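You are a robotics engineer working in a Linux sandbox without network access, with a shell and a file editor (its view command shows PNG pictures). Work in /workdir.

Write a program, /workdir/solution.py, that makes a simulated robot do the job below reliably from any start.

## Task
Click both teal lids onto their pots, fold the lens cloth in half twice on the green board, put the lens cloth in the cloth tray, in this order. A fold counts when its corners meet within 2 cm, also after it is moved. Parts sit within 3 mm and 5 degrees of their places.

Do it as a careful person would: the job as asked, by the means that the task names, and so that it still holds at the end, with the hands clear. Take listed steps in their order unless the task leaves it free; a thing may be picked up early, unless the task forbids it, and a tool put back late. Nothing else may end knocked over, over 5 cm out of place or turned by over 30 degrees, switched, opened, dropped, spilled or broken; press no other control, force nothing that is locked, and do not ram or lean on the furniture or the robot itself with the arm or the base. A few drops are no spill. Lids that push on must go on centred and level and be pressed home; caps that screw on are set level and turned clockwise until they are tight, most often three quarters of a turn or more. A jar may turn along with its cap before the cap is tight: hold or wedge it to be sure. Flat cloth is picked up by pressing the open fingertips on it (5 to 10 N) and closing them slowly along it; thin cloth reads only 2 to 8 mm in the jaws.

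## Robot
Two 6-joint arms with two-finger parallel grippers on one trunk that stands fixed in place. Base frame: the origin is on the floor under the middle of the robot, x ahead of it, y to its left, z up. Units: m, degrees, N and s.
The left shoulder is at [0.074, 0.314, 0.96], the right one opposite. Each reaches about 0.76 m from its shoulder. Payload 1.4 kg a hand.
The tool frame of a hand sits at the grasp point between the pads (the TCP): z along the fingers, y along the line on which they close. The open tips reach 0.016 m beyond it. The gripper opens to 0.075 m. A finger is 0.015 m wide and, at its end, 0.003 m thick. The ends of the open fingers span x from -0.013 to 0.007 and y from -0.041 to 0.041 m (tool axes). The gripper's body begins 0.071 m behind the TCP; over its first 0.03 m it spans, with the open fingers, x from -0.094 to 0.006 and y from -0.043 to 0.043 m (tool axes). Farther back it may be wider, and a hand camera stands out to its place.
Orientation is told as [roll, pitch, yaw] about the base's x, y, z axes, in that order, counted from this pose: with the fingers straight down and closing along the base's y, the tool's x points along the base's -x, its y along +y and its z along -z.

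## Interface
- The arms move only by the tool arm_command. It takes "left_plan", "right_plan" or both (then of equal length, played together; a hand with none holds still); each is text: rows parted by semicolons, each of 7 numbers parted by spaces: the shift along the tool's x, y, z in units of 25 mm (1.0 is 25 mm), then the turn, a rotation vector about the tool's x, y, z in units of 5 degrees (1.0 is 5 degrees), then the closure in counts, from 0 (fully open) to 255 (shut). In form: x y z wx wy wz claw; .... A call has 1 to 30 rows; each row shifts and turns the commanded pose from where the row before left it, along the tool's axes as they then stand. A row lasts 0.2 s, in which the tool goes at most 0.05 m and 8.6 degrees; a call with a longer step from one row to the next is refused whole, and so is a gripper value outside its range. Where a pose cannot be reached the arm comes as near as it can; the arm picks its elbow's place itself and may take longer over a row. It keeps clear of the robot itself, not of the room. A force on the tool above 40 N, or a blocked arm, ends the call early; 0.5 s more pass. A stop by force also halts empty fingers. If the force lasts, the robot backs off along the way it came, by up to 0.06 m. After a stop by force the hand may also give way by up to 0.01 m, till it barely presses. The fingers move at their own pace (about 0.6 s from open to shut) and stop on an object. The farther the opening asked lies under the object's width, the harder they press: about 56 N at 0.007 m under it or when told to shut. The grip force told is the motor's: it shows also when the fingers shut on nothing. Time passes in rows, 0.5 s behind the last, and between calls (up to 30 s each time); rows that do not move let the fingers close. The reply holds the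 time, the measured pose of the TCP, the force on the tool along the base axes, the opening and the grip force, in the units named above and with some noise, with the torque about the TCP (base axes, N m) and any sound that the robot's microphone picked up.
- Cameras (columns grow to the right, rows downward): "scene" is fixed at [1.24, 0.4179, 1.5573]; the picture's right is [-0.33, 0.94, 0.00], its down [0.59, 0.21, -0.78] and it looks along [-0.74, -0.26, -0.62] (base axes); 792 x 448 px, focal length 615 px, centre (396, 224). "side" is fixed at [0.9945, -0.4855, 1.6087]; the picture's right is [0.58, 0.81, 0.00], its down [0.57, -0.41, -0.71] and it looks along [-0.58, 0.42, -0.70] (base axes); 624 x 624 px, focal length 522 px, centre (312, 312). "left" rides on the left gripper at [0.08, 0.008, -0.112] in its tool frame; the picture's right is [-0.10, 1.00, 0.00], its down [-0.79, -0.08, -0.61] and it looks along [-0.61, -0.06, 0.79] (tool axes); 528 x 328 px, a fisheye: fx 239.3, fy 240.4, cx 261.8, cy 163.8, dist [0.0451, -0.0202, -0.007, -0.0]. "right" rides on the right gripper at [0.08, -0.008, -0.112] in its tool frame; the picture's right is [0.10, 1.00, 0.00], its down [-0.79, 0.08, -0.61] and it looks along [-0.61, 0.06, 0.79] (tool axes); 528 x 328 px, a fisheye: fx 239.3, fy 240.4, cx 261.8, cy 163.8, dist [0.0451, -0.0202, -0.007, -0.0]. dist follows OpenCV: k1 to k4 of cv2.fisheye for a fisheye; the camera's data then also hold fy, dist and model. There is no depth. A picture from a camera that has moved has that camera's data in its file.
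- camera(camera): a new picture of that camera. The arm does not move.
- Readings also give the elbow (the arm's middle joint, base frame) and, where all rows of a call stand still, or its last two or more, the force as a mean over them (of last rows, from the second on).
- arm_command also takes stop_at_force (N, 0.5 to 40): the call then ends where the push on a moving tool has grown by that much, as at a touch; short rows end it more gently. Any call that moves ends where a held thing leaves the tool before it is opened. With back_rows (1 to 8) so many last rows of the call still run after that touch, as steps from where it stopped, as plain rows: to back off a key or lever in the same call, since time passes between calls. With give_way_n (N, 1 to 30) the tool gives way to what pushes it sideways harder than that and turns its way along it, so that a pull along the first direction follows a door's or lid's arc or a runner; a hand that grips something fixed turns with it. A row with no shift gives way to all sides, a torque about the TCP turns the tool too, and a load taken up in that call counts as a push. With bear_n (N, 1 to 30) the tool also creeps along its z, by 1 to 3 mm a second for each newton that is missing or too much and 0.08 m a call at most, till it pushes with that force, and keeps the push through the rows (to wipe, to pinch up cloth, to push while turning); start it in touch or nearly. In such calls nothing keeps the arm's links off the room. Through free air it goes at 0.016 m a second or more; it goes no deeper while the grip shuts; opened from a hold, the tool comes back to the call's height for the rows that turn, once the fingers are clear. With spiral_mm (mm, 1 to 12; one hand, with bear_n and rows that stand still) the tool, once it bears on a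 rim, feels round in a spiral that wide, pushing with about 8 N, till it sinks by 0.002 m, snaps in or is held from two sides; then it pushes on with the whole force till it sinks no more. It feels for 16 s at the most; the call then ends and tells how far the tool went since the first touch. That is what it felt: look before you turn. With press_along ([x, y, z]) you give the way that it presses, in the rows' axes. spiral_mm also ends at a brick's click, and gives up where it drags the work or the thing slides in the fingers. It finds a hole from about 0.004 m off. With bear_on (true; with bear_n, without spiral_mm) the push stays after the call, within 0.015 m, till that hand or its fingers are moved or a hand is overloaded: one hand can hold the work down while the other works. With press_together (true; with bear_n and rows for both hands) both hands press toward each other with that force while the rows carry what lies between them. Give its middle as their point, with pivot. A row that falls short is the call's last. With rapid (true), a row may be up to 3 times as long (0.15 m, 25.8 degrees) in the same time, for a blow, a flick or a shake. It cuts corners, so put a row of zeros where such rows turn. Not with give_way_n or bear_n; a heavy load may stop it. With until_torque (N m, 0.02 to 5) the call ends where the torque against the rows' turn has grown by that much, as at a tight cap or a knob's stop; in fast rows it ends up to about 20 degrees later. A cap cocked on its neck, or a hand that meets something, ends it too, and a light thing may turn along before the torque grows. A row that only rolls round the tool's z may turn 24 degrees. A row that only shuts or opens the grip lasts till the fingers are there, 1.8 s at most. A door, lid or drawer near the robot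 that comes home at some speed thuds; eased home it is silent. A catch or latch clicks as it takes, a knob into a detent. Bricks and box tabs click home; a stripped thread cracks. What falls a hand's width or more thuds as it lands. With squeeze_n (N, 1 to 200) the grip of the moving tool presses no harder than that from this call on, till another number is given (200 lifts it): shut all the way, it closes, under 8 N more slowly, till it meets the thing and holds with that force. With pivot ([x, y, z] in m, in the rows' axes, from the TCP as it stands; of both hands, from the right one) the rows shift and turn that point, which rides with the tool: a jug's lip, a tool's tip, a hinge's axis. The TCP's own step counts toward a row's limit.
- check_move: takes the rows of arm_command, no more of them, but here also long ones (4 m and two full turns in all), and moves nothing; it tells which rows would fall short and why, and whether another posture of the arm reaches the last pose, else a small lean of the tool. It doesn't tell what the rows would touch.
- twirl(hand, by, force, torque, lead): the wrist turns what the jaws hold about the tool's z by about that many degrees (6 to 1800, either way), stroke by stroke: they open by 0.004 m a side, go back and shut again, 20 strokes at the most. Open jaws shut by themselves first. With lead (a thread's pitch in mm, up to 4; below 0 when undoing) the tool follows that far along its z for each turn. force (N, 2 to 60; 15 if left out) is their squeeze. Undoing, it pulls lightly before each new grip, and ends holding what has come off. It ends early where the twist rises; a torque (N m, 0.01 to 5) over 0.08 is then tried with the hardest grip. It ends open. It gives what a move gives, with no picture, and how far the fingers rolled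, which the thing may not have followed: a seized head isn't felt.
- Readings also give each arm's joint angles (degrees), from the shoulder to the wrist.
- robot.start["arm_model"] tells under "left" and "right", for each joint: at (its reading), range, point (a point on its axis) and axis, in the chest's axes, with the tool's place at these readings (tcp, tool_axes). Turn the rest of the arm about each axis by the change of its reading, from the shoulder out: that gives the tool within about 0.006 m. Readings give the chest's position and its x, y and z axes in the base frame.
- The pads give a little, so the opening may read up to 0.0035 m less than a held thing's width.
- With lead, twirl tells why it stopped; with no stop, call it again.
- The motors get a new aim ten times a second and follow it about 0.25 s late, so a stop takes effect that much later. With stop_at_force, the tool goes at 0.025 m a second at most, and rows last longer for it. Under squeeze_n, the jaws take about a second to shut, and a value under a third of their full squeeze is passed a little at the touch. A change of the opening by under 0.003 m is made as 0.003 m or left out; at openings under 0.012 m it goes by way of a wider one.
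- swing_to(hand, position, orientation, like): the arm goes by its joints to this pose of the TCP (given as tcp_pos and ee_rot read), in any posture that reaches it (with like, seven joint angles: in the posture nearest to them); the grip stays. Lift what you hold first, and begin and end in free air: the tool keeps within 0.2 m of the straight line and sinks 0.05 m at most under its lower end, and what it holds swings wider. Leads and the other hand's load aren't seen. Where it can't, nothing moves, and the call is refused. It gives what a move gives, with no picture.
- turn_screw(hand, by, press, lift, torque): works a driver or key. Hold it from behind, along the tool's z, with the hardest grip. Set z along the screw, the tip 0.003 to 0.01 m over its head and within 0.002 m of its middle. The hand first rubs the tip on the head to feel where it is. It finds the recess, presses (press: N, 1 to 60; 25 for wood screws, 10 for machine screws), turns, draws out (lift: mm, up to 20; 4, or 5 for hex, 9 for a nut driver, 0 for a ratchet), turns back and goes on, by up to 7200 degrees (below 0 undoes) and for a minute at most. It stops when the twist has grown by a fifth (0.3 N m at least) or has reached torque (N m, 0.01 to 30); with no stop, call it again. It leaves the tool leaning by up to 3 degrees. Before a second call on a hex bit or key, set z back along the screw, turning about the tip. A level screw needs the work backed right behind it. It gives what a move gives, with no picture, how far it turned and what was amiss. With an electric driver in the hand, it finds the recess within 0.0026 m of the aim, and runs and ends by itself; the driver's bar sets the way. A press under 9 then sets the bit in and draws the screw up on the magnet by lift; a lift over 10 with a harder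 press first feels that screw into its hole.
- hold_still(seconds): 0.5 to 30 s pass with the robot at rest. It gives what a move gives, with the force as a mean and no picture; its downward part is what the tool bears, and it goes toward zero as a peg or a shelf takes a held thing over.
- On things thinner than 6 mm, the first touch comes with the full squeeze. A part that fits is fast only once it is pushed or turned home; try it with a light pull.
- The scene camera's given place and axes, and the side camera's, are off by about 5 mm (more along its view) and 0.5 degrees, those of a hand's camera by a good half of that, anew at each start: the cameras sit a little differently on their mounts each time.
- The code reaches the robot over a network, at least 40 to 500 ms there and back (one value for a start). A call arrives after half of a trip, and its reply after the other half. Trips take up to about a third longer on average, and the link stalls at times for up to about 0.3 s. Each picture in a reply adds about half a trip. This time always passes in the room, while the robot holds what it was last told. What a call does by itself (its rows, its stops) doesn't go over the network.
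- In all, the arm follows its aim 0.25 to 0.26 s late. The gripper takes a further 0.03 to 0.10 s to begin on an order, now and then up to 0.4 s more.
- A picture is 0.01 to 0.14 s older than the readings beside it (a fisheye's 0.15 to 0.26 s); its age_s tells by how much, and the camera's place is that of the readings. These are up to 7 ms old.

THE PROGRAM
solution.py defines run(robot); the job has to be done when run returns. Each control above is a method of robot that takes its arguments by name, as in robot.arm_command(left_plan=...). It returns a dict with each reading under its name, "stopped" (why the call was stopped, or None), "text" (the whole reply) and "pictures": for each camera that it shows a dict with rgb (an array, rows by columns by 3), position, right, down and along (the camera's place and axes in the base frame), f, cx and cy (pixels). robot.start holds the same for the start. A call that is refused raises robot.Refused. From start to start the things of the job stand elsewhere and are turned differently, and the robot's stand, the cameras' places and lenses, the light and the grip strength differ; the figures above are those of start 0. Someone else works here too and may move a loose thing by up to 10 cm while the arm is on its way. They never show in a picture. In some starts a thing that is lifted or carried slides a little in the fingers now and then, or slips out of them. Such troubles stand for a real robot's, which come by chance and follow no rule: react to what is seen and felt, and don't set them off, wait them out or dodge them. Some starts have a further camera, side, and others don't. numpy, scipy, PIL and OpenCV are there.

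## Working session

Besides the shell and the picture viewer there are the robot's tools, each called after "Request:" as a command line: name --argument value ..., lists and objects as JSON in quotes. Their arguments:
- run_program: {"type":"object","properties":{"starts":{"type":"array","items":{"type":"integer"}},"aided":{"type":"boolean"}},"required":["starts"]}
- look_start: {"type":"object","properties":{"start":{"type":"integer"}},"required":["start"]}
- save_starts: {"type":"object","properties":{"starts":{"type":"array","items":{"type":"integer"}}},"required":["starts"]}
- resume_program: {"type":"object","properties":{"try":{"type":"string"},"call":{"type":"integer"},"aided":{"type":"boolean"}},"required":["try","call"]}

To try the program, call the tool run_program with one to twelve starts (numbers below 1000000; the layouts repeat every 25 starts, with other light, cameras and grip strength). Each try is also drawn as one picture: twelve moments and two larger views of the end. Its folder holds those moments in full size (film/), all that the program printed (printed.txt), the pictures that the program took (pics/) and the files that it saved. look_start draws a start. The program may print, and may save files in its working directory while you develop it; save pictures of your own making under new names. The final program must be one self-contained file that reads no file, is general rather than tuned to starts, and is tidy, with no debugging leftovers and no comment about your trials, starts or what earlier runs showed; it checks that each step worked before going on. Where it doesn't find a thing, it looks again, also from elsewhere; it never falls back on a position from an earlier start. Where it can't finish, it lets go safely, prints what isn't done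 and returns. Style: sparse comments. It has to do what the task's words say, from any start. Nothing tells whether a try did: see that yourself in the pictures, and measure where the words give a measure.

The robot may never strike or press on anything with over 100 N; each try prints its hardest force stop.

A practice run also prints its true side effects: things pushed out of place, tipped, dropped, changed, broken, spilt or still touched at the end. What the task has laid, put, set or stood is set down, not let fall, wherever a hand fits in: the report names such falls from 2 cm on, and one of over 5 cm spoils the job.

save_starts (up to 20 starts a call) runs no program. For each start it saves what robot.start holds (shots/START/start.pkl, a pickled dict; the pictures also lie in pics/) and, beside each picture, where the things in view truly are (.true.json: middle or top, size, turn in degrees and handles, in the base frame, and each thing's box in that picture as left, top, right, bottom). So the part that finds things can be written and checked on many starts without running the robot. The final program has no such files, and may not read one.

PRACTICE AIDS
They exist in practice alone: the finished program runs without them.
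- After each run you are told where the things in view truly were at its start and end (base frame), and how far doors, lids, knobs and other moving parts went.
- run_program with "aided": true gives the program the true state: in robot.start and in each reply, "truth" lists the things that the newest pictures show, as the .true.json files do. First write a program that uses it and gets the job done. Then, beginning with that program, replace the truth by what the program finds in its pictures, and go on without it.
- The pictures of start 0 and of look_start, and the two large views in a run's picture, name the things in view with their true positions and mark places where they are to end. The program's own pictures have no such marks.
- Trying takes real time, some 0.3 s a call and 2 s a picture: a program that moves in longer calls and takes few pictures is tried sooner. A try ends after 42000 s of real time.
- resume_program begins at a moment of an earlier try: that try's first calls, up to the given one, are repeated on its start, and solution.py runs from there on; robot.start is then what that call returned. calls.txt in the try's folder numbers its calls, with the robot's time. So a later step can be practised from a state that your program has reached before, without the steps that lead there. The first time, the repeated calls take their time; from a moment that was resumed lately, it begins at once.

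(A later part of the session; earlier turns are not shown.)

```bash
cd /workdir/dev; cat src/a_geo.py src/b_robot.py
```

```text
"""Click both lids onto their pots, spread and fold the lens cloth twice, and lay it in its tray."""
import re

import cv2
import numpy as np
from scipy import ndimage
from scipy.optimize import least_squares
from scipy.spatial.transform import Rotation

HANDS = ("left", "right")
OTHER = {"left": "right", "right": "left"}

# Sizes of the bench and of the things on it, in metres.
TABLE_Z = 0.750
BOARD_Z = 0.762
BOARD_HALF = np.array([0.17, 0.18])

# The arm's geometry; the fingertips are given in the tool frame.
BASE = {"left": np.array([0.06, 0.3, 0.96]), "right": np.array([0.06, -0.3, 0.96])}
SHOULDER, UPPER_ARM, FOREARM, WRIST, ELBOW_ZERO = 0.02, 0.264, 0.2522, 0.074, 13.77
TOOL = np.array([0.044, 0.0, 0.1667])
TIP = np.array([-0.003, 0.0, 0.016])
FULL_WIDTH = 0.075
STIFFNESS = np.array([80, 80, 80, 10, 10, 10])  # N m a radian

UP = np.array([0.0, 0.0, 1.0])
DOWN = np.diag([-1.0, 1.0, -1.0])


class Trouble(Exception):
    """A step could not be done."""


# ---------------------------------------------------------------- geometry

def vec(*values):
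    return np.array(values, float)


def norm(v):
    return np.linalg.norm(v, axis=-1)


def unit(v):
    v = np.asarray(v, float)
    return v / (norm(v)[..., None] + 1e-12)


def at(xy, z):
    return vec(xy[0], xy[1], z)


def across(v):
    return vec(-v[1], v[0])


def bearing(v):
    return np.degrees(np.arctan2(v[1], v[0]))


def toward(degrees):
    return vec(np.cos(np.radians(degrees)), np.sin(np.radians(degrees)))


def wrap(degrees, period=360):
    return (degrees + period / 2) % period - period / 2


def rot_exp(v):
    return Rotation.from_rotvec(v).as_matrix()


def rot_log(R):
    return Rotation.from_matrix(R).as_rotvec()


def rot_x(degrees):
    c, s = toward(degrees)
    return np.array([[1, 0, 0], [0, c, -s], [0, s, c]])


def rot_y(degrees):
    c, s = toward(degrees)
    return np.array([[c, 0, s], [0, 1, 0], [-s, 0, c]])


def rot_z(degrees):
    c, s = toward(degrees)
    return np.array([[c, -s, 0], [s, c, 0], [0, 0, 1]])


def nearest_rotation(M):
    u, _, v = np.linalg.svd(np.asarray(M, float))
    return u @ v


def aim(yaw, tilt=0.0):
    """Tool axes with level jaws, the fingers leaning by tilt from straight down toward yaw."""
    return rot_z(yaw) @ rot_y(-tilt) @ DOWN


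def heading(hand, p):
    return bearing(np.asarray(p)[:2] - BASE[hand][:2])


def forward(hand, q):
    """TCP pose for the joints (heading, shoulder, elbow, pitch, side, roll), and the links' ends."""
    joints = [vec(SHOULDER, 0, 0)]
    for length, angle in ((UPPER_ARM, q[1]), (FOREARM, q[1] + q[2] - ELBOW_ZERO), (WRIST, q[1] + q[2] + q[3])):
        c, s = toward(angle)
        joints.append(joints[-1] + length * vec(s, 0, c))
    turn = rot_z(q[0])
    joints = BASE[hand] + np.array(joints) @ turn.T
    R = turn @ rot_y(q[1] + q[2] + q[3] - 180) @ rot_x(q[4]) @ rot_z(-q[5]) @ DOWN
    return joints[-1] + R @ TOOL, R, joints


def inverse(hand, p, R):
    """Joints for a TCP pose, and how much farther the arm could stretch."""
    w = p - R @ TOOL - BASE[hand]
    turn = np.arctan2(w[1], w[0])
    out, side = vec(np.cos(turn), np.sin(turn), 0), vec(-np.sin(turn), np.cos(turn), 0)
    pitch = np.arctan2(R[:, 2] @ out, R[2, 2]) % (2 * np.pi)
    lean = np.arcsin(np.clip(R[:, 2] @ side, -1, 1))
    r, u = w @ out - SHOULDER - WRIST * np.sin(pitch), w[2] - WRIST * np.cos(pitch)
    span = np.hypot(r, u)
    bend = np.arccos(np.clip((span ** 2 - UPPER_ARM ** 2 - FOREARM ** 2) / (2 * UPPER_ARM * FOREARM), -1, 1))
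    shoulder = np.arctan2(r, u) - np.arctan2(FOREARM * np.sin(bend), UPPER_ARM + FOREARM * np.cos(bend))
    axis = UP * np.sin(pitch) - out * np.cos(pitch)
    roll = np.arctan2(R[:, 1] @ axis, -R[:, 0] @ axis)
    q = np.degrees([turn, shoulder, bend, pitch - shoulder - bend, lean, roll])
    return q + vec(0, 0, ELBOW_ZERO, -ELBOW_ZERO, 0, 0), UPPER_ARM + FOREARM - span


def leeway(hand, p, R):
    """Least distance from a limit of the arm, in degrees or millimetres; below 0 is out of reach."""
    q, slack = inverse(hand, p, R)
    return min(slack * 1000 - 7, 112 - q[1], 168 - q[2], 84 - abs(q[3]), 82 - abs(q[4]), 110 - abs(q[5]))


def with_tip_at(p, R):
    return p - R @ TIP, R


def pushing(hand, p, R, force):
    """The pose to ask of the soft joints so that fingertips resting in this pose push with that force."""
    if not np.any(force):
        return p, R
    q = inverse(hand, p, R)[0]
    tips = np.array([P + Q @ TIP for P, Q, _ in (forward(hand, q + d) for d in 0.01 * np.eye(7, 6))])
    levers = (tips[:6] - tips[6]) / np.radians(0.01)
    return forward(hand, q + np.degrees(levers @ force / STIFFNESS))[:2]


def between(a, b, t):
    return a[0] + (b[0] - a[0]) * t, a[1] @ rot_exp(rot_log(a[1].T @ b[1]) * t)


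def rows_needed(a, b, step, turn):
    angle = np.degrees(norm(rot_log(a[1].T @ b[1])))
    return max(1, int(np.ceil(max(norm(b[0] - a[0]) / step, angle / turn))))


class ArmModel:
    """Maps what the motors read to where the hand and its camera truly are."""

    # Joint offsets (degrees), sag (degrees a metre of lever), camera shift (mm), camera turn (degrees).
    USUAL = vec(0, 0, 0, 0, 0, 0, 1.8, 1.5, 2.2, 0, 0, 0, 0, 0, 0)
    SPREAD = vec(1.5, 1.5, 2, 3, 3, 4, 1, 1, 1, 2.5, 2.5, 2.5, 0.25, 0.25, 0.25)

    def __init__(self, hand, start):
        self.hand = hand
        self.errors = self.USUAL.copy()
        model, picture = start["arm_model"][hand], View(start["pictures"][hand])
        p, R = np.add(model["tcp"], start["chest position"]), nearest_rotation(np.transpose(model["tool_axes"]))
        self.mount = R.T @ (picture.p - p), R.T @ picture.R

    def joint_errors(self, q):
        p, R, joints = forward(self.hand, q)
        out = toward(q[0])
        shoulder, elbow, wrist, load = (x[:2] @ out for x in (*joints[:3], p - 0.1 * R[:, 2]))
        levers = vec((elbow + load) / 2 - shoulder, load - elbow, load - wrist)
        return self.errors[:6] + np.r_[0, self.errors[6:9] * levers, 0, 0]

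    def true(self, p, R):
        q = inverse(self.hand, p, R)[0]
        return forward(self.hand, q + self.joint_errors(q))[:2]

    def read(self, p, R):
        q = inverse(self.hand, p, R)[0]
        return forward(self.hand, q - self.joint_errors(q))[:2]

    def camera_mount(self):
        return self.mount[0] + self.errors[9:12] / 1000, rot_exp(np.radians(self.errors[12:])) @ self.mount[1]

    def true_tool(self, camera_p, camera_R):
        R = camera_R @ self.mount[1].T
        return self.true(camera_p - R @ self.mount[0], R)

    def true_camera(self, camera_p, camera_R):
        p, R = self.true_tool(camera_p, camera_R)
        shift, turn = self.camera_mount()
        return p + R @ shift, R @ turn


# ---------------------------------------------------------------- pictures

class View:
    """A picture with its camera."""

    def __init__(self, picture):
        self.rgb = np.ascontiguousarray(picture["rgb"])
        self.height, self.width = self.rgb.shape[:2]
        self.p = np.array(picture["position"], float)
        self.R = nearest_rotation(np.transpose([picture["right"], picture["down"], picture["along"]]))
        self.told = self.p, self.R
        self.focal = vec(picture["f"], picture.get("fy", picture["f"]))
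        self.centre = vec(picture["cx"], picture["cy"]) - 0.5
        self.fisheye = picture.get("model") == "fisheye"
        self.dist = np.array(picture.get("dist", np.zeros(4)), float)
        self.tool = None

    def bend(self, angle):
        q, k = angle * angle, self.dist
        return angle * (1 + q * (k[0] + q * (k[1] + q * (k[2] + q * k[3]))))

    def pixel(self, points):
        X = (np.asarray(points, float) - self.p) @ self.R
        if not self.fisheye:
            return X[..., :2] / np.maximum(X[..., 2:], 1e-3) * self.focal + self.centre
        r = norm(X[..., :2]) + 1e-12
        scale = self.bend(np.minimum(np.arctan2(r, X[..., 2]), 1.45)) / r
        return X[..., :2] * scale[..., None] * self.focal + self.centre

    def own_rays(self, pixels):
        m = (np.asarray(pixels, float) - self.centre) / self.focal
        if not self.fisheye:
            return unit(np.concatenate([m, np.ones_like(m[..., :1])], -1))
        r = np.minimum(norm(m), 1.35) + 1e-12
        angle = r
        for _ in range(8):
            angle = angle + r - self.bend(angle)
        return np.concatenate([unit(m) * np.sin(angle)[..., None], np.cos(angle)[..., None]], -1)

    def rays(self, pixels):
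        return self.own_rays(pixels) @ self.R.T

    def on_level(self, pixels, z):
        d = self.rays(pixels)
        return self.p + d * ((z - self.p[2]) / np.minimum(d[..., 2], -1e-3))[..., None]

    def inside(self, pixels, border=2):
        ok = np.all((pixels >= border) & (pixels <= vec(self.width, self.height) - 1 - border), -1)
        return ok & (norm((pixels - self.centre) / self.focal) < 1.08) if self.fisheye else ok

    def sample(self, image, pixels):
        pixels = np.asarray(pixels)
        return ndimage.map_coordinates(image, [pixels[..., 1], pixels[..., 0]], order=1, mode="nearest")

    def smooth(self, sigma=0.7):
        return cv2.GaussianBlur(self.rgb.astype(np.float32), (0, 0), sigma)


def hues(image):
    """Log ratios of green to red and of blue to green."""
    logs = np.log(np.asarray(image, np.float32) + 6)
    return logs[..., 1] - logs[..., 0], logs[..., 2] - logs[..., 1]


class Plan:
    """A level grid on which pictures are redrawn as seen from straight above."""

    def __init__(self, low, high, cell):
        self.low, self.cell = np.asarray(low, float), cell
        self.shape = tuple(np.ceil((np.asarray(high) - self.low) / cell).astype(int)[::-1])
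        self.xy = self.place(np.indices(self.shape)[::-1].transpose(1, 2, 0))

    def place(self, cells):
        return self.low + np.asarray(cells) * self.cell

    def index(self, xy):
        return (np.asarray(xy) - self.low) / self.cell

    def draw(self, view, image, z):
        pixels = view.pixel(np.dstack([self.xy, np.zeros(self.shape) + z])).astype(np.float32)
        return cv2.remap(image, pixels, None, cv2.INTER_LINEAR), view.inside(pixels)


def blobs(mask, least):
    """Connected parts of a mask with at least so many cells, the largest first."""
    count, labels, stats, _ = cv2.connectedComponentsWithStats(mask.astype(np.uint8))
    order = sorted(range(1, count), key=lambda k: -stats[k, 4])
    return [labels == k for k in order if stats[k, 4] >= least]


def outline(mask):
    return max(cv2.findContours(mask.astype(np.uint8), cv2.RETR_EXTERNAL, cv2.CHAIN_APPROX_NONE)[0], key=len)[:, 0]


def disc(radius):
    return cv2.getStructuringElement(cv2.MORPH_ELLIPSE, (2 * radius + 1, 2 * radius + 1))


def opened(mask, radius):
    return cv2.morphologyEx(mask.astype(np.uint8), cv2.MORPH_OPEN, disc(radius)) > 0


def closed(mask, radius):
    return cv2.morphologyEx(mask.astype(np.uint8), cv2.MORPH_CLOSE, disc(radius)) > 0


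def edge_points(view, mask, level, reach=4):
    """Sub-pixel outline of a mask where level falls, with the colours inside and outside of it."""
    points = outline(mask).astype(float)
    along = unit(np.roll(points, -4, 0) - np.roll(points, 4, 0))
    outward = np.c_[-along[:, 1], along[:, 0]]
    steps = np.arange(-reach, reach + 0.01, 0.25)
    profile = view.sample(level, points[:, None] + steps[:, None] * outward[:, None])
    middle = (profile[:, :4].mean(1) + profile[:, -4:].mean(1)) / 2
    i, n = np.maximum((profile < middle[:, None]).argmax(1), 1), np.arange(len(points))
    part = np.clip((profile[n, i - 1] - middle) / (profile[n, i - 1] - profile[n, i] + 1e-9), 0, 1)
    points = points + outward * (steps[i - 1] + 0.25 * part)[:, None]
    image = view.smooth()
    inner, outer = (np.stack([view.sample(image[..., k], points + s * reach * outward) for k in range(3)], -1)
                    for s in (-1, 1))
    keep = view.inside(points, reach)
    return points[keep], inner[keep], outer[keep]


# ---------------------------------------------------------------- the robot

class Arms:
    """Moves the hands through true poses and takes pictures with corrected cameras."""

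    def __init__(self, robot):
        self.robot = robot
        self.reply = robot.start
        self.models = {hand: ArmModel(hand, robot.start) for hand in HANDS}
        self.fixed = [name for name in robot.start["pictures"] if name not in HANDS]
        self.fixed_poses = {}
        self.asked = {hand: self.reading(hand) for hand in HANDS}
        self.opening = {hand: FULL_WIDTH if self.width(hand) > 0.07 else 0.0 for hand in HANDS}
        self.push = {hand: np.zeros(3) for hand in HANDS}
        self.heard = ""

    def reading(self, hand):
        turn = Rotation.from_euler("xyz", self.reply[hand + "_ee_rot"], degrees=True).as_matrix()
        return np.array(self.reply[hand + "_tcp_pos"], float), turn @ DOWN

    def pose(self, hand):
        return self.models[hand].true(*self.reading(hand))

    def aimed(self, hand):
        return self.models[hand].true(*self.asked[hand])

    def tip(self, hand):
        p, R = self.pose(hand)
        return p + R @ TIP

    def width(self, hand):
        return self.reply[hand + "_width"]

    def force(self, hand):
        return np.array(self.reply.get(hand + "_mean force", self.reply[hand + "_force"]), float)

    def correct(self, name, view):
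        if name in HANDS:
            view.tool = self.models[name].true_tool(*view.told)
            view.p, view.R = self.models[name].true_camera(*view.told)
        elif name in self.fixed_poses:
            view.p, view.R = self.fixed_poses[name]
        return view

    def look(self, name):
        return self.correct(name, View(self.robot.camera(camera=name)["pictures"][name]))

    def send(self, rows, **options):
        plans = {hand + "_plan": ";".join(
            " ".join(f"{v:.4f}" for v in np.r_[shift / 0.025, np.degrees(turn) / 5])
            + f" {round(255 * (1 - opening / FULL_WIDTH))}" for shift, turn, opening in steps)
            for hand, steps in rows.items()}
        self.reply = self.robot.arm_command(**plans, **options)
        self.heard += str(self.reply.get("heard", ""))
        for hand, steps in rows.items():
            self.opening[hand] = steps[-1][2]
            if self.reply["stopped"] or "bear_n" in options:
                self.asked[hand], self.push[hand] = self.reading(hand), np.zeros(3)
        return self.reply["stopped"]

    def follow(self, paths, **options):
        """Play lists of (position, axes, opening), one row each; returns why it stopped, if it did."""
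        now, steps = {hand: self.asked[hand] for hand in paths}, []
        for row in zip(*paths.values()):
            ends = {hand: self.models[hand].read(*goal[:2]) for hand, goal in zip(paths, row)}
            count = max(rows_needed(now[hand], ends[hand], 0.049, 8.4) for hand in paths)
            steps += [{hand: (*between(now[hand], ends[hand], i / count), goal[2]) for hand, goal in zip(paths, row)}
                      for i in range(1, count + 1)]
            now = ends
        now, stopped = dict(self.asked), None
        for first in range(0, len(steps), 30):
            rows = {hand: [] for hand in paths}
            for step in steps[first:first + 30]:
                for hand, (P, Q, opening) in step.items():
                    p, R = now[hand]
                    rows[hand].append((R.T @ (P - p), rot_log(R.T @ Q), opening))
                    now[hand] = P, Q
            stopped = self.send(rows, **options)
            if stopped: self.robot.say('STOP', stopped[:90], [self.width(h) for h in paths])  # DEBUG
            if stopped and "left the tool" in stopped and all(self.width(hand) > 0.0005 for hand in paths):
                # Only a loose fold has dropped out of the jaws.
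                rest = steps[first + max(int(re.search(r"\d+", stopped)[0]) - 1, 1):]
                return self.follow({hand: [(*self.models[hand].true(*step[hand][:2]), step[hand][2]) for step in rest]
                                    for hand in paths}, **options)
            if stopped:
                break
        for hand in paths:
            # The commanded pose is not told, so its estimate is drawn toward the readings.
            off = norm(now[hand][0] - self.reading(hand)[0]) + 1e-6
            trust = 1.0 if stopped or "bear_n" in options else max(0.25, 1 - 0.003 / off)
            self.asked[hand] = between(now[hand], self.reading(hand), trust)
        return stopped

    def move(self, goals, step=0.04, turn=7.5, rest=0, **options):
        """Straight legs through goals, which hold for each hand a list of (position, axes[, opening])."""
        paths = {hand: [] for hand in goals}
        now = {hand: (*self.aimed(hand), self.opening[hand]) for hand in goals}
        for leg in zip(*goals.values()):
            count = max(rows_needed(now[hand], goal, step, turn) for hand, goal in zip(goals, leg))
            for hand, goal in zip(goals, leg):
                opening = goal[2] if len(goal) > 2 else now[hand][2]
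                paths[hand] += [(*between(now[hand], goal, i / count), opening) for i in range(1, count + 1)]
                now[hand] = (goal[0], goal[1], opening)
        return self.follow({hand: path + path[-1:] * rest for hand, path in paths.items()}, **options)

    def go(self, hand, *goals, **options):
        return self.move({hand: goals}, **options)

    def settle(self, goals, within=0.001, tries=3):
        """Make up for what the soft joints leave the hands short of their poses."""
        for _ in range(tries):
            rows = {}
            for hand, goal in goals.items():
                (p, R), (P, Q) = self.reading(hand), self.models[hand].read(*goal[:2])
                shift, turn = R.T @ (P - p), rot_log(R.T @ Q)
                if within < norm(shift) < 0.03:
                    rows[hand] = [(0.85 * shift, 0.6 * turn.clip(-0.05, 0.05), self.opening[hand])]
            if not rows or self.send(rows):
                break
        for hand in goals:
            self.asked[hand] = self.reading(hand)

    def grip(self, openings, rows=1, **options):
        """Change the openings evenly over so many rows, with the arms still."""
        still = np.zeros(3)
        return self.send({hand: [(still, still, w) for w in np.linspace(self.opening[hand], width, rows + 1)[1:]]
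                          for hand, width in openings.items()}, **options)

    def press(self, forces, pace=1.5, rest=1):
        """Change the force with which fingertips push on what they touch, by pace newtons a row."""
        forces = {hand: np.zeros(3) + force for hand, force in forces.items()}
        count = min(28, 1 + int(max(norm(force - self.push[hand]) for hand, force in forces.items()) / pace))
        rows = {}
        for hand, force in forces.items():
            ramp = list(np.linspace(self.push[hand], force, count + 1)) + [force] * rest
            poses = [pushing(hand, *self.asked[hand], f) for f in ramp]
            rows[hand] = [(R.T @ (P - p), rot_log(R.T @ Q), self.opening[hand])
                          for (p, R), (P, Q) in zip(poses, poses[1:])]
            self.push[hand] = force
        return self.send(rows)

    def relax(self, *hands):
        self.press({hand: 0 for hand in hands}, pace=4, rest=0)
        self.asked.update({hand: self.reading(hand) for hand in hands})

    def swing(self, goals, rest=0):
        """Go to poses along straight lines in the joints, which keeps within their ranges."""
        joints = {hand: (inverse(hand, *self.aimed(hand))[0], inverse(hand, *goal[:2])[0])
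                  for hand, goal in goals.items()}

        def sweep(count):
            return {hand: [forward(hand, a + (b - a) * t)[:2] for t in np.linspace(0, 1, count + 1)]
                    for hand, (a, b) in joints.items()}

        paths = sweep(max(rows_needed(a, b, 0.045 / 8, 7.8 / 8)
                          for path in sweep(8).values() for a, b in zip(path, path[1:])))
        openings = {hand: goal[2] if len(goal) > 2 else self.opening[hand] for hand, goal in goals.items()}
        return self.follow({hand: [(*pose, openings[hand]) for pose in path[1:] + path[-1:] * rest]
                            for hand, path in paths.items()})

    def park(self, *hands):
        """Draw hands back beside the trunk, out of the cameras' way."""
        self.swing({hand: forward(hand, vec(25 if hand == "left" else -25, -22, 118, 58, 0, 0))[:2] for hand in hands})


# ---------------------------------------------------------------- the board and calibration

BENCH = Plan((0.2, -0.8), (0.9, 0.85), 0.003)


class Board:
    half = BOARD_HALF

    def __init__(self, centre, yaw):
        self.centre, self.yaw = np.asarray(centre, float), yaw

    def local(self, xy):
        return (np.asarray(xy)[..., :2] - self.centre) @ rot_z(self.yaw)[:2, :2]

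    def place(self, local):
        return self.centre + np.asarray(local) @ rot_z(self.yaw)[:2, :2].T

    def beyond(self, xy):
        return (np.abs(self.local(xy)) - self.half).max(-1)

    def height(self, xy):
        return np.where(self.beyond(xy) < 0, BOARD_Z, TABLE_Z)

    def misfit(self, p, rays):
        """Angles by which rays from p miss the board's edge."""
        steep = np.maximum(-rays[:, 2], 0.05)
        reach = (p[2] - BOARD_Z) / steep
        return self.beyond(p + rays * reach[:, None]) / reach * np.sqrt(steep)


def rough_board(view):
    image, seen = BENCH.draw(view, view.smooth(), BOARD_Z)
    for part in blobs(opened((hues(image)[0] > 0.09) & seen, 4), 0.06 / BENCH.cell ** 2):
        centre, size, angle = cv2.minAreaRect(outline(part))
        if np.all(np.abs(np.array(size) * BENCH.cell - 0.35) < 0.06):
            return Board(BENCH.place(centre), wrap(angle, 90))
    return None


def board_edge(view, board):
    """Rays, in the camera's axes, to where the board's green top meets the wood."""
    image = view.smooth()
    grid = np.indices(image.shape[:2])[::-1].transpose(1, 2, 0)
    near = board.beyond(view.on_level(grid, BOARD_Z)) < 0.08
    parts = blobs(opened((hues(image)[0] > 0.08) & near, 1), 500)
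    if not parts:
        return np.zeros((0, 3))
    points, inner, outer = edge_points(view, parts[0], image[..., 1] - image[..., 0])
    return view.own_rays(points[(hues(inner)[0] > 0.1) & (hues(outer)[0] < -0.09)][::3])


def calibrate(arms, board):
    """Fit the arms' and cameras' errors, and the board's place, to pictures of the board's edge."""
    postures = ((8, 25, 80, 62, -16, -55), (4, 12, 105, 35, -12, -65), (0, 40, 62, 62, 0, 0),
                (-4, 22, 96, 35, 5, 68), (-12, 8, 95, 54, 21, 50), (0, 16, 88, 62, -4, 0))
    shots = []
    for hand in ("right", "left"):
        mirror = vec(1, 1, 1, 1, 1, 1) if hand == "right" else vec(-1, 1, 1, 1, -1, -1)
        for posture in postures:
            q = mirror * posture + vec(heading(hand, board.centre), 0, 0, 0, 0, 0)
            arms.swing({hand: forward(hand, q)[:2]}, rest=2)
            shots.append((hand, arms.look(hand)))
        arms.park(hand)
    fixed = [(name, arms.look(name)) for name in arms.fixed]
    edges = [board_edge(view, board) for _, view in shots + fixed]

    def unpack(x):
        for k, hand in enumerate(HANDS):
            arms.models[hand].errors = ArmModel.USUAL + ArmModel.SPREAD * x[3 + 15 * k:18 + 15 * k]
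        for k, (name, view) in enumerate(fixed):
            shift, turn = x[33 + 6 * k:39 + 6 * k].reshape(2, 3)
            arms.fixed_poses[name] = (view.told[0] + view.told[1] @ (shift * vec(0.005, 0.005, 0.01)),
                                      rot_exp(np.radians(0.5 * turn)) @ view.told[1])
        return Board(board.centre + 0.02 * x[:2], board.yaw + 3 * x[2])

    def misfits(x):
        fitted = unpack(x)
        views = [arms.correct(name, view) for name, view in shots + fixed]
        return [fitted.misfit(view.p, rays @ view.R.T) * view.focal[0] for view, rays in zip(views, edges)]

    def cost(x, scale):
        pixels = np.concatenate(misfits(x))
        return np.r_[0.35 * np.sign(pixels) * scale * np.sqrt(np.log1p((pixels / scale) ** 2)), x]

    x = np.zeros(33 + 6 * len(fixed))
    for scale in (12, 3, 1.2):
        x = least_squares(cost, x, args=(scale,), max_nfev=12, ftol=1e-3).x
    good = [len(m) > 30 and np.mean(np.abs(m) < 3) > 0.6 for m in misfits(x)]
    return unpack(x), all(sum(g for g, (name, _) in zip(good, shots) if name == hand) >= 5 for hand in HANDS)
```

```bash
cd /workdir/dev; cat src/c_lids.py src/d_see.py
```

```text
# ---------------------------------------------------------------- finding lids, pots and the tray

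LID_RADIUS, LID_HEIGHT = 0.026, 0.013
POT_RADIUS, POT_Z, POT_GAP = 0.0222, 0.798, 0.080
LOOSE_Z, HOME_Z = TABLE_Z + LID_HEIGHT, 0.803
LEFT_SIDE = Plan((0.25, -0.2), (0.78, 0.6), 0.002)


class Tray(Board):
    half = vec(0.115, 0.115)
    floor, rim = 0.754, 0.770


def stencil(plan, reach):
    size = int(reach / plan.cell)
    return (np.indices((2 * size + 1,) * 2)[::-1].transpose(1, 2, 0) - size) * plan.cell


def mean_under(image, weights):
    return cv2.filter2D(np.asarray(image, np.float32), -1, weights / np.abs(weights).sum(),
                        borderType=cv2.BORDER_CONSTANT)


def find_tray(view):
    """The square that is grey within and wood without."""
    image, seen = BENCH.draw(view, view.smooth(), 0.76)
    grey, offsets = np.clip(hues(image)[1], -0.35, 0.0) * seen, stencil(BENCH, 0.2)
    best, tray = 0.12, None
    for yaw in range(-45, 45, 3):
        beyond = Tray((0, 0), yaw).beyond(offsets)
        bands = [((low < beyond) & (beyond < high)) * 1.0 for low, high in ((-0.025, 0), (0, 0.02))]
        shares = [mean_under(seen, band) for band in bands]
        inner, outer = (mean_under(grey, band) / (share + 0.05) for band, share in zip(bands, shares))
        score = (inner - outer) * (np.minimum(*shares) > 0.5) * (inner > -0.15) * (BENCH.xy[..., 1] > 0.15)
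        if score.max() > best:
            best, tray = score.max(), Tray(BENCH.xy.reshape(-1, 2)[score.argmax()], yaw)
    return tray


def round_tops(view, z, radius, coloured):
    """Middles of the plain round tops of that size and colour at height z, the clearest first."""
    image, seen = LEFT_SIDE.draw(view, view.smooth(), z)
    offsets = stencil(LEFT_SIDE, radius + 0.006)
    ring = np.exp(-((norm(offsets) - radius) / LEFT_SIDE.cell) ** 2)
    core = (norm(offsets) < radius - 0.005) * 1.0
    gx, gy = (cv2.Sobel(np.log(image + 6), -1, *order) / 8 * seen[..., None] for order in ((1, 0), (0, 1)))
    xx, xy, yy = ((a * b).sum(-1) for a, b in ((gx, gx), (gx, gy), (gy, gy)))
    energy = xx + yy + 0.003
    nx, ny = unit(offsets).transpose(2, 0, 1)
    edges = mean_under((xx - yy) / energy, ring * (nx * nx - ny * ny)) + mean_under(2 * xy / energy, ring * nx * ny)
    score = (edges * 2 / np.pi - mean_under(1 - 0.003 / energy, core)) * seen * coloured(*hues(mean_under(image, core)))
    tops = (score == ndimage.maximum_filter(score, 19)) & (score > 0.34)
    return list(LEFT_SIDE.xy[tops][np.argsort(-score[tops])])


def lids_in(view, z=LOOSE_Z):
    return round_tops(view, z, LID_RADIUS, lambda a, b: a > 0.15)


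def pots_in(view):
    return round_tops(view, POT_Z, POT_RADIUS, lambda a, b: (np.abs(a) < 0.17) & (b > -0.22))


def fit_round(view, top, axes, radius, height, spread):
    """Fit a short cylinder's rims to edges; returns its top's middle, its axes and the share of rim found.

    spread tells how far it may lie from the guess along its three axes (m) and about its first two (radians).
    """
    image = view.smooth(0.6)
    outward = np.c_[toward(np.arange(0, 360, 4)).T, np.zeros(90)]
    facing = outward[outward[:, :2] @ unit((axes.T @ (view.p - top))[:2]) > (0.4 if height else 1)]
    own = np.r_[radius * outward, radius * facing - height * UP]
    ahead = own + 0.001 * np.cross(UP, np.r_[outward, facing])

    def pose(x):
        return top + axes @ (x[:3] * spread[:3]), axes @ rot_exp(np.r_[x[3:] * spread[3:], 0])

    def pixels(x, points=own):
        p, R = pose(x)
        return view.pixel(p + points @ R.T)

    x = np.zeros(5)
    for reach in (6, 4, 2.5, 2):
        guess, steps = pixels(x), np.arange(-reach, reach + 0.01, 0.25)
        normal = unit(pixels(x, ahead) - guess)[:, ::-1] * vec(-1, 1)
        lines, half = guess[:, None] + steps[:, None] * normal[:, None], 0.5 * normal[:, None]
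        slope = norm(np.stack([view.sample(image[..., k], lines + half) - view.sample(image[..., k], lines - half)
                               for k in range(3)], -1))
        nearest = steps[(slope * np.exp(-0.5 * (steps / reach) ** 2)).argmax(1)]
        slope *= np.abs(steps - nearest[:, None]) < 0.8
        offset = steps[slope.argmax(1)]
        found = (np.abs(offset) < reach - 0.1) & (slope.max(1) > 3) & view.inside(guess)

        def misses(x):
            return (((pixels(x) - guess) * normal).sum(1) - offset) * found

        x = least_squares(lambda x: np.r_[reach / 4 * np.arctan(4 * misses(x) / reach), 0.7 * x], x).x
    return (*pose(x), np.mean(found & (np.abs(misses(x)) < 0.8)))


def close_up(view, near, z, lid):
    """Top of the lid or bare pot that a hand's picture shows nearest to where it was thought to be."""
    size = (LID_RADIUS, LID_HEIGHT) if lid else (POT_RADIUS, 0)
    for xy in sorted(lids_in(view, z) if lid else pots_in(view), key=lambda xy: norm(xy - near)):
        top, _, share = fit_round(view, at(xy, z), np.eye(3), *size, vec(0.008, 0.008, 0.005, 0.01, 0.01))
        if share > 0.6 and abs(top[2] - z) < 0.016 and norm(xy - near) < 0.15:
            return top if lid else view.on_level(view.pixel(top), z)
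    return None


def views(arms, hand, places):
    """Pictures from the fixed cameras with the hand out of their way, then from the hand over these places."""
    arms.park(hand)
    for name in arms.fixed:
        yield arms.look(name)
    for xy in places:
        arms.swing({hand: overhead(arms, hand, at(xy, TABLE_Z), 0.32)}, rest=2)
        yield arms.look(hand)


def overhead(arms, hand, target, height):
    """A pose in reach from which the hand's camera sees target from as straight above as it can."""
    shift, turn = arms.models[hand].camera_mount()
    now, clear = inverse(hand, *arms.aimed(hand))[0], unit(vec(0, -0.38, 1))
    own = np.c_[vec(1, 0, 0), np.cross(clear, vec(1, 0, 0)), clear]
    for back in np.arange(0, 0.5, 0.03):
        eye = target + at(-back * toward(heading(hand, target)), height)
        along, poses = unit(target - eye), []
        for yaw in range(-180, 180, 15):
            right = unit(np.cross(at(toward(yaw), 0), along))
            R = np.c_[right, np.cross(along, right), along] @ own.T @ turn.T
            if leeway(hand, eye - R @ shift, R) > 2:
                poses.append((eye - R @ shift, R))
        if poses:
            return min(poses, key=lambda pose: np.abs(inverse(hand, *pose)[0] - now).max())
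    raise Trouble("a place to be looked at is out of reach")


LEFT_PLACES = [(0.47, 0.2), (0.42, 0.35), (0.45, 0.05), (0.6, 0.25), (0.47, 0.5)]


def search(arms, hand, places, finder, what):
    for view in views(arms, hand, places):
        found = finder(view)
        if found is not None:
            return found
    raise Trouble(what + " could not be found")


# ---------------------------------------------------------------- putting the lids on

class Lids:
    """Takes each lid with the left hand, leaning as far as its pot's distance asks, and presses it home."""

    hand = "left"
    OPEN = 0.068

    def __init__(self, arms, board):
        self.arms, self.board = arms, board
        self.home, self.taken_from = [], None

    def run(self):
        for _ in range(8):
            pot, lid, others = self.survey()
            tilt = next((t for t in range(20, 38, 2) if self.reaches(pot, t, 2)), 38)
            held = self.take(at(lid, self.board.height(lid) + LID_HEIGHT), tilt, others)
            if held and self.put_on(held, pot, tilt) and len(self.home) == 2:
                return
        raise Trouble("a lid would not go onto its pot")

    def reaches(self, pot, tilt, margin):
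        R = aim(heading(self.hand, pot), tilt)
        return all(leeway(self.hand, *self.over(at(pot, z), R)) > margin for z in (HOME_Z, HOME_Z + 0.075))

    def survey(self):
        """The farthest bare pot, a loose lid, and the other things near them."""
        pots = lids = []
        for view in views(self.arms, self.hand, LEFT_PLACES):
            bare, tops = pots_in(view), lids_in(view, HOME_Z)
            pairs = [(abs(norm(a - b) - POT_GAP), a, b) for a in bare for b in (tops if self.home else bare)]
            off, a, b = min(pairs, key=lambda pair: pair[0], default=(1, None, None))
            if off < 0.008:
                pots = [a, b] if self.home else sorted([a, b], key=lambda p: -norm(p - BASE[self.hand][:2]))
                self.home = [b] * len(self.home)
            if pots:
                lids = lids or [xy for xy in lids_in(view) if all(
                    norm(view.on_level(view.pixel(at(xy, LOOSE_Z)), HOME_Z)[:2] - p) > 0.03 for p in self.home)]
            if lids:
                return pots[0], lids[0], pots + lids[1:]
        raise Trouble("a lid or its pot could not be found")

    @staticmethod
    def over(top, R):
        """Pose of the hand about a lid with that top, the fingers' ends just above its lower rim."""
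        sunk = 0.005 * -R[2, 2] + 0.008 * abs(R[2, 0])
        return top + UP * (max(sunk - 0.0045, 0) - LID_HEIGHT / 2) - R @ vec(-0.001, 0, 0.011), R

    def free_aim(self, top, tilt, others):
        """Axes in reach that keep the fingers and the camera off the neighbours."""
        def merit(twist):
            p, R = self.over(top, aim(heading(self.hand, top) + twist, tilt))
            gaps = [0.012]
            for part, size in (((0, 0.04, 0.01), 0.006), ((0, -0.04, 0.01), 0.006), ((0.08, 0, -0.112), 0.04)):
                point = p + R @ part
                if point[2] - size < HOME_Z:
                    gaps += [norm(point[:2] - xy) - LID_RADIUS - size for xy in others]
                if point[2] - size < BOARD_Z and self.board.beyond(top) > 0:
                    gaps.append(self.board.beyond(point) - size)
            reach = min(leeway(self.hand, p + UP * rise, R) for rise in (0, 0.08))
            return min(reach, 1) + 1000 * min(gaps) - abs(twist) / 40

        return aim(heading(self.hand, top) + max(range(-90, 91, 15), key=merit), tilt)

    def take(self, top, tilt, others):
        """Grip a lid; returns its top's middle and its axes in the tool frame."""
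        arms, hand = self.arms, self.hand
        for _ in range(3):
            R = self.free_aim(top, tilt, others)
            arms.swing({hand: (*self.over(top + 0.08 * UP, R), self.OPEN)}, rest=2)
            seen = close_up(arms.look(hand), top[:2], top[2], lid=True)
            if seen is None:
                return None
            moved, top = norm(seen - top) > 0.02, seen
            if moved:
                continue
            arms.go(hand, self.over(top + 0.02 * UP, R), step=0.03, rest=1)
            seen = close_up(arms.look(hand), top[:2], top[2], lid=True)
            if seen is not None and norm(seen - top) < 0.01:
                break
            arms.go(hand, self.over(top + 0.08 * UP, R))
        else:
            return None
        top = self.taken_from = seen
        arms.settle({hand: self.over(top + 0.015 * UP, R)}, 0.002, 1)
        arms.go(hand, self.over(top, R), step=0.01, rest=1)
        p, Q = arms.pose(hand)
        say_hand(arms, hand, 'at lid'); arms.robot.say('   off', mm(p - self.over(top, R)[0]))  # DEBUG
        arms.grip({hand: 0.0}, squeeze_n=38)
        arms.go(hand, self.over(top + 0.03 * UP, R), self.over(at(top, 0.865), R), step=0.025, rest=1)
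        if self.holding():
            return Q.T @ (top - p) * vec(1, 0, 1), Q.T @ rot_z(bearing(Q[:, 1]) - 90)
        arms.grip({hand: self.OPEN})
        return None

    def holding(self):
        return 0.044 < self.arms.width(self.hand) < 0.056

    def in_hand(self, view, held):
        """Where the lid sits in the fingers now; it may have slid."""
        p, R = view.tool
        fits = []
        for shift in ((0, 0, 0), (4, 0, 0), (-4, 0, 0), (0, 0, 4), (0, 0, -4), (9, 0, 0), (-9, 0, 0)):
            fits.append(fit_round(view, p + R @ (held[0] + held[1] @ shift / 1000), R @ held[1], LID_RADIUS,
                                  LID_HEIGHT, vec(0.003, 0.003, 0.003, 0.01, 0.1)))
            if fits[-1][2] > 0.7:
                break
        top, axes, share = max(fits, key=lambda fit: fit[2])
        self.arms.robot.say('   in hand', mm(held[0]), mm(R.T @ (top - p)), np.round(np.degrees(rot_log((R @ held[1]).T @ axes)), 1), round(share, 2), len(fits))  # DEBUG
        return (R.T @ (top - p), R.T @ axes) if share > 0.5 else held

    def put_on(self, held, pot, tilt):
        arms, hand = self.arms, self.hand
        target = at(pot, POT_Z)

        def holding_at(rise):
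            R = rot_z(heading(hand, target)) @ held[1].T
            return target + UP * (HOME_Z - POT_Z + rise) - R @ held[0], R

        for _ in range(5):
            arms.go(hand, holding_at(0.075), step=0.03, rest=2)
            if not self.holding():
                break
            view = arms.look(hand)
            held, seen = self.in_hand(view, held), close_up(view, target[:2], POT_Z, lid=False)
            if seen is None:
                target[:2] = self.find_pot_again(target)
                continue
            moved, target = norm(seen[:2] - target[:2]) > 0.015, seen
            if not self.reaches(target, tilt, -5):
                break
            if moved:
                continue
            arms.go(hand, holding_at(0.016), step=0.025, rest=1)
            arms.settle({hand: holding_at(0.014)}, 0.0007)
            arms.heard = ""
            arms.go(hand, holding_at(0), step=0.005)
            arms.press({hand: -4 * UP})
            p, R = arms.pose(hand)
            gap = (p + R @ held[0])[2] - holding_at(0)[0][2] - (holding_at(0)[1] @ held[0])[2]
            say_hand(arms, hand, 'set'); arms.robot.say('   gap', mm(gap), mm(p - holding_at(0)[0]), arms.robot.lids())  # DEBUG
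            if gap < 0.0045 and self.holding():
                self.press_home((12, 19))
                arms.grip({hand: self.OPEN - 0.004})
                arms.go(hand, holding_at(0.07), step=0.025, rest=2)
                return self.check(target, tilt)
            arms.press({hand: 0})
        self.put_down(held)
        return False

    def find_pot_again(self, target):
        for name in self.arms.fixed:
            for xy in pots_in(self.arms.look(name)):
                if norm(xy - target[:2]) < 0.15:
                    return xy
        return target[:2] - 0.03 * toward(heading(self.hand, target))

    def press_home(self, forces):
        """Press in steps till the lid snaps; leaning a little with the fingers spares the soft wrist."""
        arms, hand = self.arms, self.hand
        along = unit(-UP + np.clip(-arms.pose(hand)[1][:, 0][2] - 0.18, 0, 0.2) * at(toward(heading(hand, arms.tip(hand))), 0))
        for force in forces:
            stopped = arms.press({hand: force * along}, pace=2, rest=2)
            say_hand(arms, hand, f'press {force} {arms.heard}')  # DEBUG
            if stopped or "snap" in arms.heard:
                break
        arms.press({hand: 0}, pace=4)

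    def check(self, target, tilt):
        """After a click the lid has to be seen on its pot; without one it is pressed again from above."""
        arms, hand = self.arms, self.hand
        top = close_up(arms.look(hand), target[:2], HOME_Z, lid=True)
        if top is None or norm(top[:2] - target[:2]) > 0.02:
            return False
        if "snap" not in arms.heard:
            R = aim(heading(hand, top), tilt)
            arms.go(hand, (*with_tip_at(top + 0.03 * UP, R), 0.02), with_tip_at(top + 0.006 * UP, R), step=0.015)
            arms.settle({hand: with_tip_at(top + 0.006 * UP, R)}, 0.002, 1)
            self.press_home((19, 25, 31, 37))
            arms.go(hand, with_tip_at(top + 0.06 * UP, R))
            if "snap" not in arms.heard:
                print("A lid was pressed as hard as is safe, but no click was heard.")
        self.home.append(target[:2])
        return True

    def put_down(self, held):
        """Set a lid that would not go on back where it lay."""
        arms, hand = self.arms, self.hand
        if self.holding():
            top = self.taken_from
            R = rot_z(heading(hand, top)) @ held[1].T
            arms.go(hand, (at(top, 0.87) - R @ held[0], R), (top - R @ held[0], R), step=0.025, rest=1)
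        arms.grip({hand: self.OPEN})
        p, R = arms.aimed(hand)
        arms.go(hand, (at(p, 0.87), R))


# ---------------------------------------------------------------- seeing the cloth

SIDE = 0.32
TOP = Plan((0.2, -0.76), (0.86, 0.76), 0.002)


def cloth_map(view, board):
    """Cells of TOP that a picture shows as cloth, and those that it shows as bare board or wood."""
    beyond = board.beyond(TOP.xy)
    image, seen = TOP.draw(view, view.smooth(0.6), board.height(TOP.xy) + 0.002)
    r, g, b = image.transpose(2, 0, 1)
    tint = np.dstack([r - (g + b) / 2, 0.866 * (g - b)]) / (image.max(-1) + 8)[..., None]
    hue, strength = np.degrees(np.arctan2(tint[..., 1], tint[..., 0])), norm(tint)
    warm = seen & (hue > 20) & (hue < 66) & (strength > 0.2)

    def usual(cells, otherwise):
        return np.median(tint[cells], 0) if cells.sum() > 200 else otherwise

    def off(colour, palest, deepest):
        share = np.clip(tint @ colour / (colour @ colour), palest, deepest)
        return norm(tint - share[..., None] * colour)

    wood = usual(warm & (beyond > 0.01) & (strength < np.quantile(strength[warm], 0.97)) & (
        np.abs(board.local(TOP.xy)[..., 0]) < 0.3), 0.38 * toward(36))
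    yellow = usual(opened(warm & (hue > bearing(wood) + 4) & (strength > norm(wood) + 0.1), 2),
                   0.58 * toward(bearing(wood) + 11))
    from_cloth, from_wood = off(yellow, 0.55, 1.4), off(wood, 0.1, 1.7)
    on_board = (hue > 20) & (hue < 72) & (strength > 0.17)
    cloth = seen & np.where(beyond < -0.005, on_board, (from_cloth < from_wood) & (from_cloth < 0.09))
    green = (hue > 80) & (strength > 0.1) & (beyond < 0.005) & (g > 40)
    return cloth, seen & ~cloth & (green | (from_wood < 0.06) & (r > 60) & (strength > 0.12) & (beyond > -0.005))


class Shape:
    """The cloth's outline from above; what any picture shows as bare is left out, and what none shows is as before."""

    def __init__(self, maps, before=None):
        cloth, bare = (np.any(parts, 0) for parts in zip(*maps))
        if before is not None:
            cloth |= before.mask
        parts = blobs(opened(ndimage.binary_fill_holes(closed(opened(cloth & ~bare, 1), 2)), 2), 0.004 / TOP.cell ** 2)
        if not parts:
            raise Trouble("the cloth could not be found")
        self.mask = parts[0]
        self.area = self.mask.sum() * TOP.cell ** 2
        self.middle = TOP.xy[self.mask].mean(0)
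        points = ndimage.gaussian_filter1d(TOP.place(outline(self.mask)), 1.2, axis=0, mode="wrap")[::-1]
        run = np.r_[0, np.cumsum(norm(np.diff(points, axis=0)))]
        self.rim = np.c_[tuple(np.interp(np.arange(0, run[-1], TOP.cell), run, points[:, k]) for k in (0, 1))]

    def along(self, index, length):
        return self.rim[int(round(index + length / TOP.cell)) % len(self.rim)]

    def tips(self):
        ahead, behind = (unit(np.roll(self.rim, k, 0) - self.rim) for k in (-12, 12))
        convex = ahead[:, 0] * behind[:, 1] > ahead[:, 1] * behind[:, 0]
        sharp = np.where(convex, (ahead * behind).sum(1), -1)
        peaks = (sharp == ndimage.maximum_filter1d(sharp, 21, mode="wrap")) & (sharp > -0.7)
        return [Tip(self.rim, i) for i in np.flatnonzero(peaks)]

    def farthest(self, way):
        return max(self.tips(), key=lambda tip: tip.place @ toward(way))


def fit_line(points):
    """A point of the line through these points, and its direction from the first to the last."""
    middle = points.mean(0)
    way = np.linalg.svd(points - middle, full_matrices=False)[2][0]
    return middle, way * np.sign(way @ (points[-1] - points[0]))


def meeting(a, b):
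    return a[0] + a[1] * ((b[0] - a[0]) @ across(b[1])) / (a[1] @ across(b[1]) + 1e-9)


class Tip:
    """A point of the outline, with the ways its two edges leave it and how far they run straight."""

    def __init__(self, rim, index):
        self.index = index
        sides = [rim[(index + sense * np.arange(len(rim) // 2)) % len(rim)] for sense in (1, -1)]
        lines = [fit_line(side[4:20]) for side in sides]
        self.ways = [line[1] for line in lines]
        self.angle = np.degrees(np.arccos(np.clip(self.ways[0] @ self.ways[1], -1, 1)))
        self.inward = unit(self.ways[0] + self.ways[1])
        self.place = meeting(*lines) if norm(meeting(*lines) - rim[index]) < 0.01 else rim[index]
        self.runs = [TOP.cell * next((k for k in range(8, len(side)) if np.abs(
            (side[3:k] - side[3]) @ across(unit(side[k] - side[3]))).max() > 0.003 + k * TOP.cell / 40), len(side))
            for side in sides]


class Box(Board):
    """The rectangle that fits most of an outline, with its yaw near the given one."""

    def __init__(self, rim, yaw):
        angle = cv2.minAreaRect((rim * 1000).astype(np.float32))[2]
        super().__init__((0, 0), yaw + wrap(angle - yaw, 90))
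        low, high = self.local(rim).min(0), self.local(rim).max(0)

        def misses(x):
            self.centre, self.half, self.yaw = x[:2], x[2:4], 300 * x[4]
            return self.beyond(rim)

        guess = np.r_[self.place((low + high) / 2), (high - low) / 2 - 0.003, self.yaw / 300]
        self.ragged = np.quantile(np.abs(misses(least_squares(misses, guess, loss="soft_l1", f_scale=0.001).x)), 0.9)
        self.rim = self.local(rim)

    def span(self, axis, part):
        """Size along an axis, measured that part of the way out along the other."""
        near = self.rim[np.abs(self.rim[:, 1 - axis] - part * self.half[1 - axis]) < 0.02, axis]
        return np.median(near[near > 0]) - np.median(near[near < 0]) if (near > 0).any() and (near < 0).any() else 0.0
```

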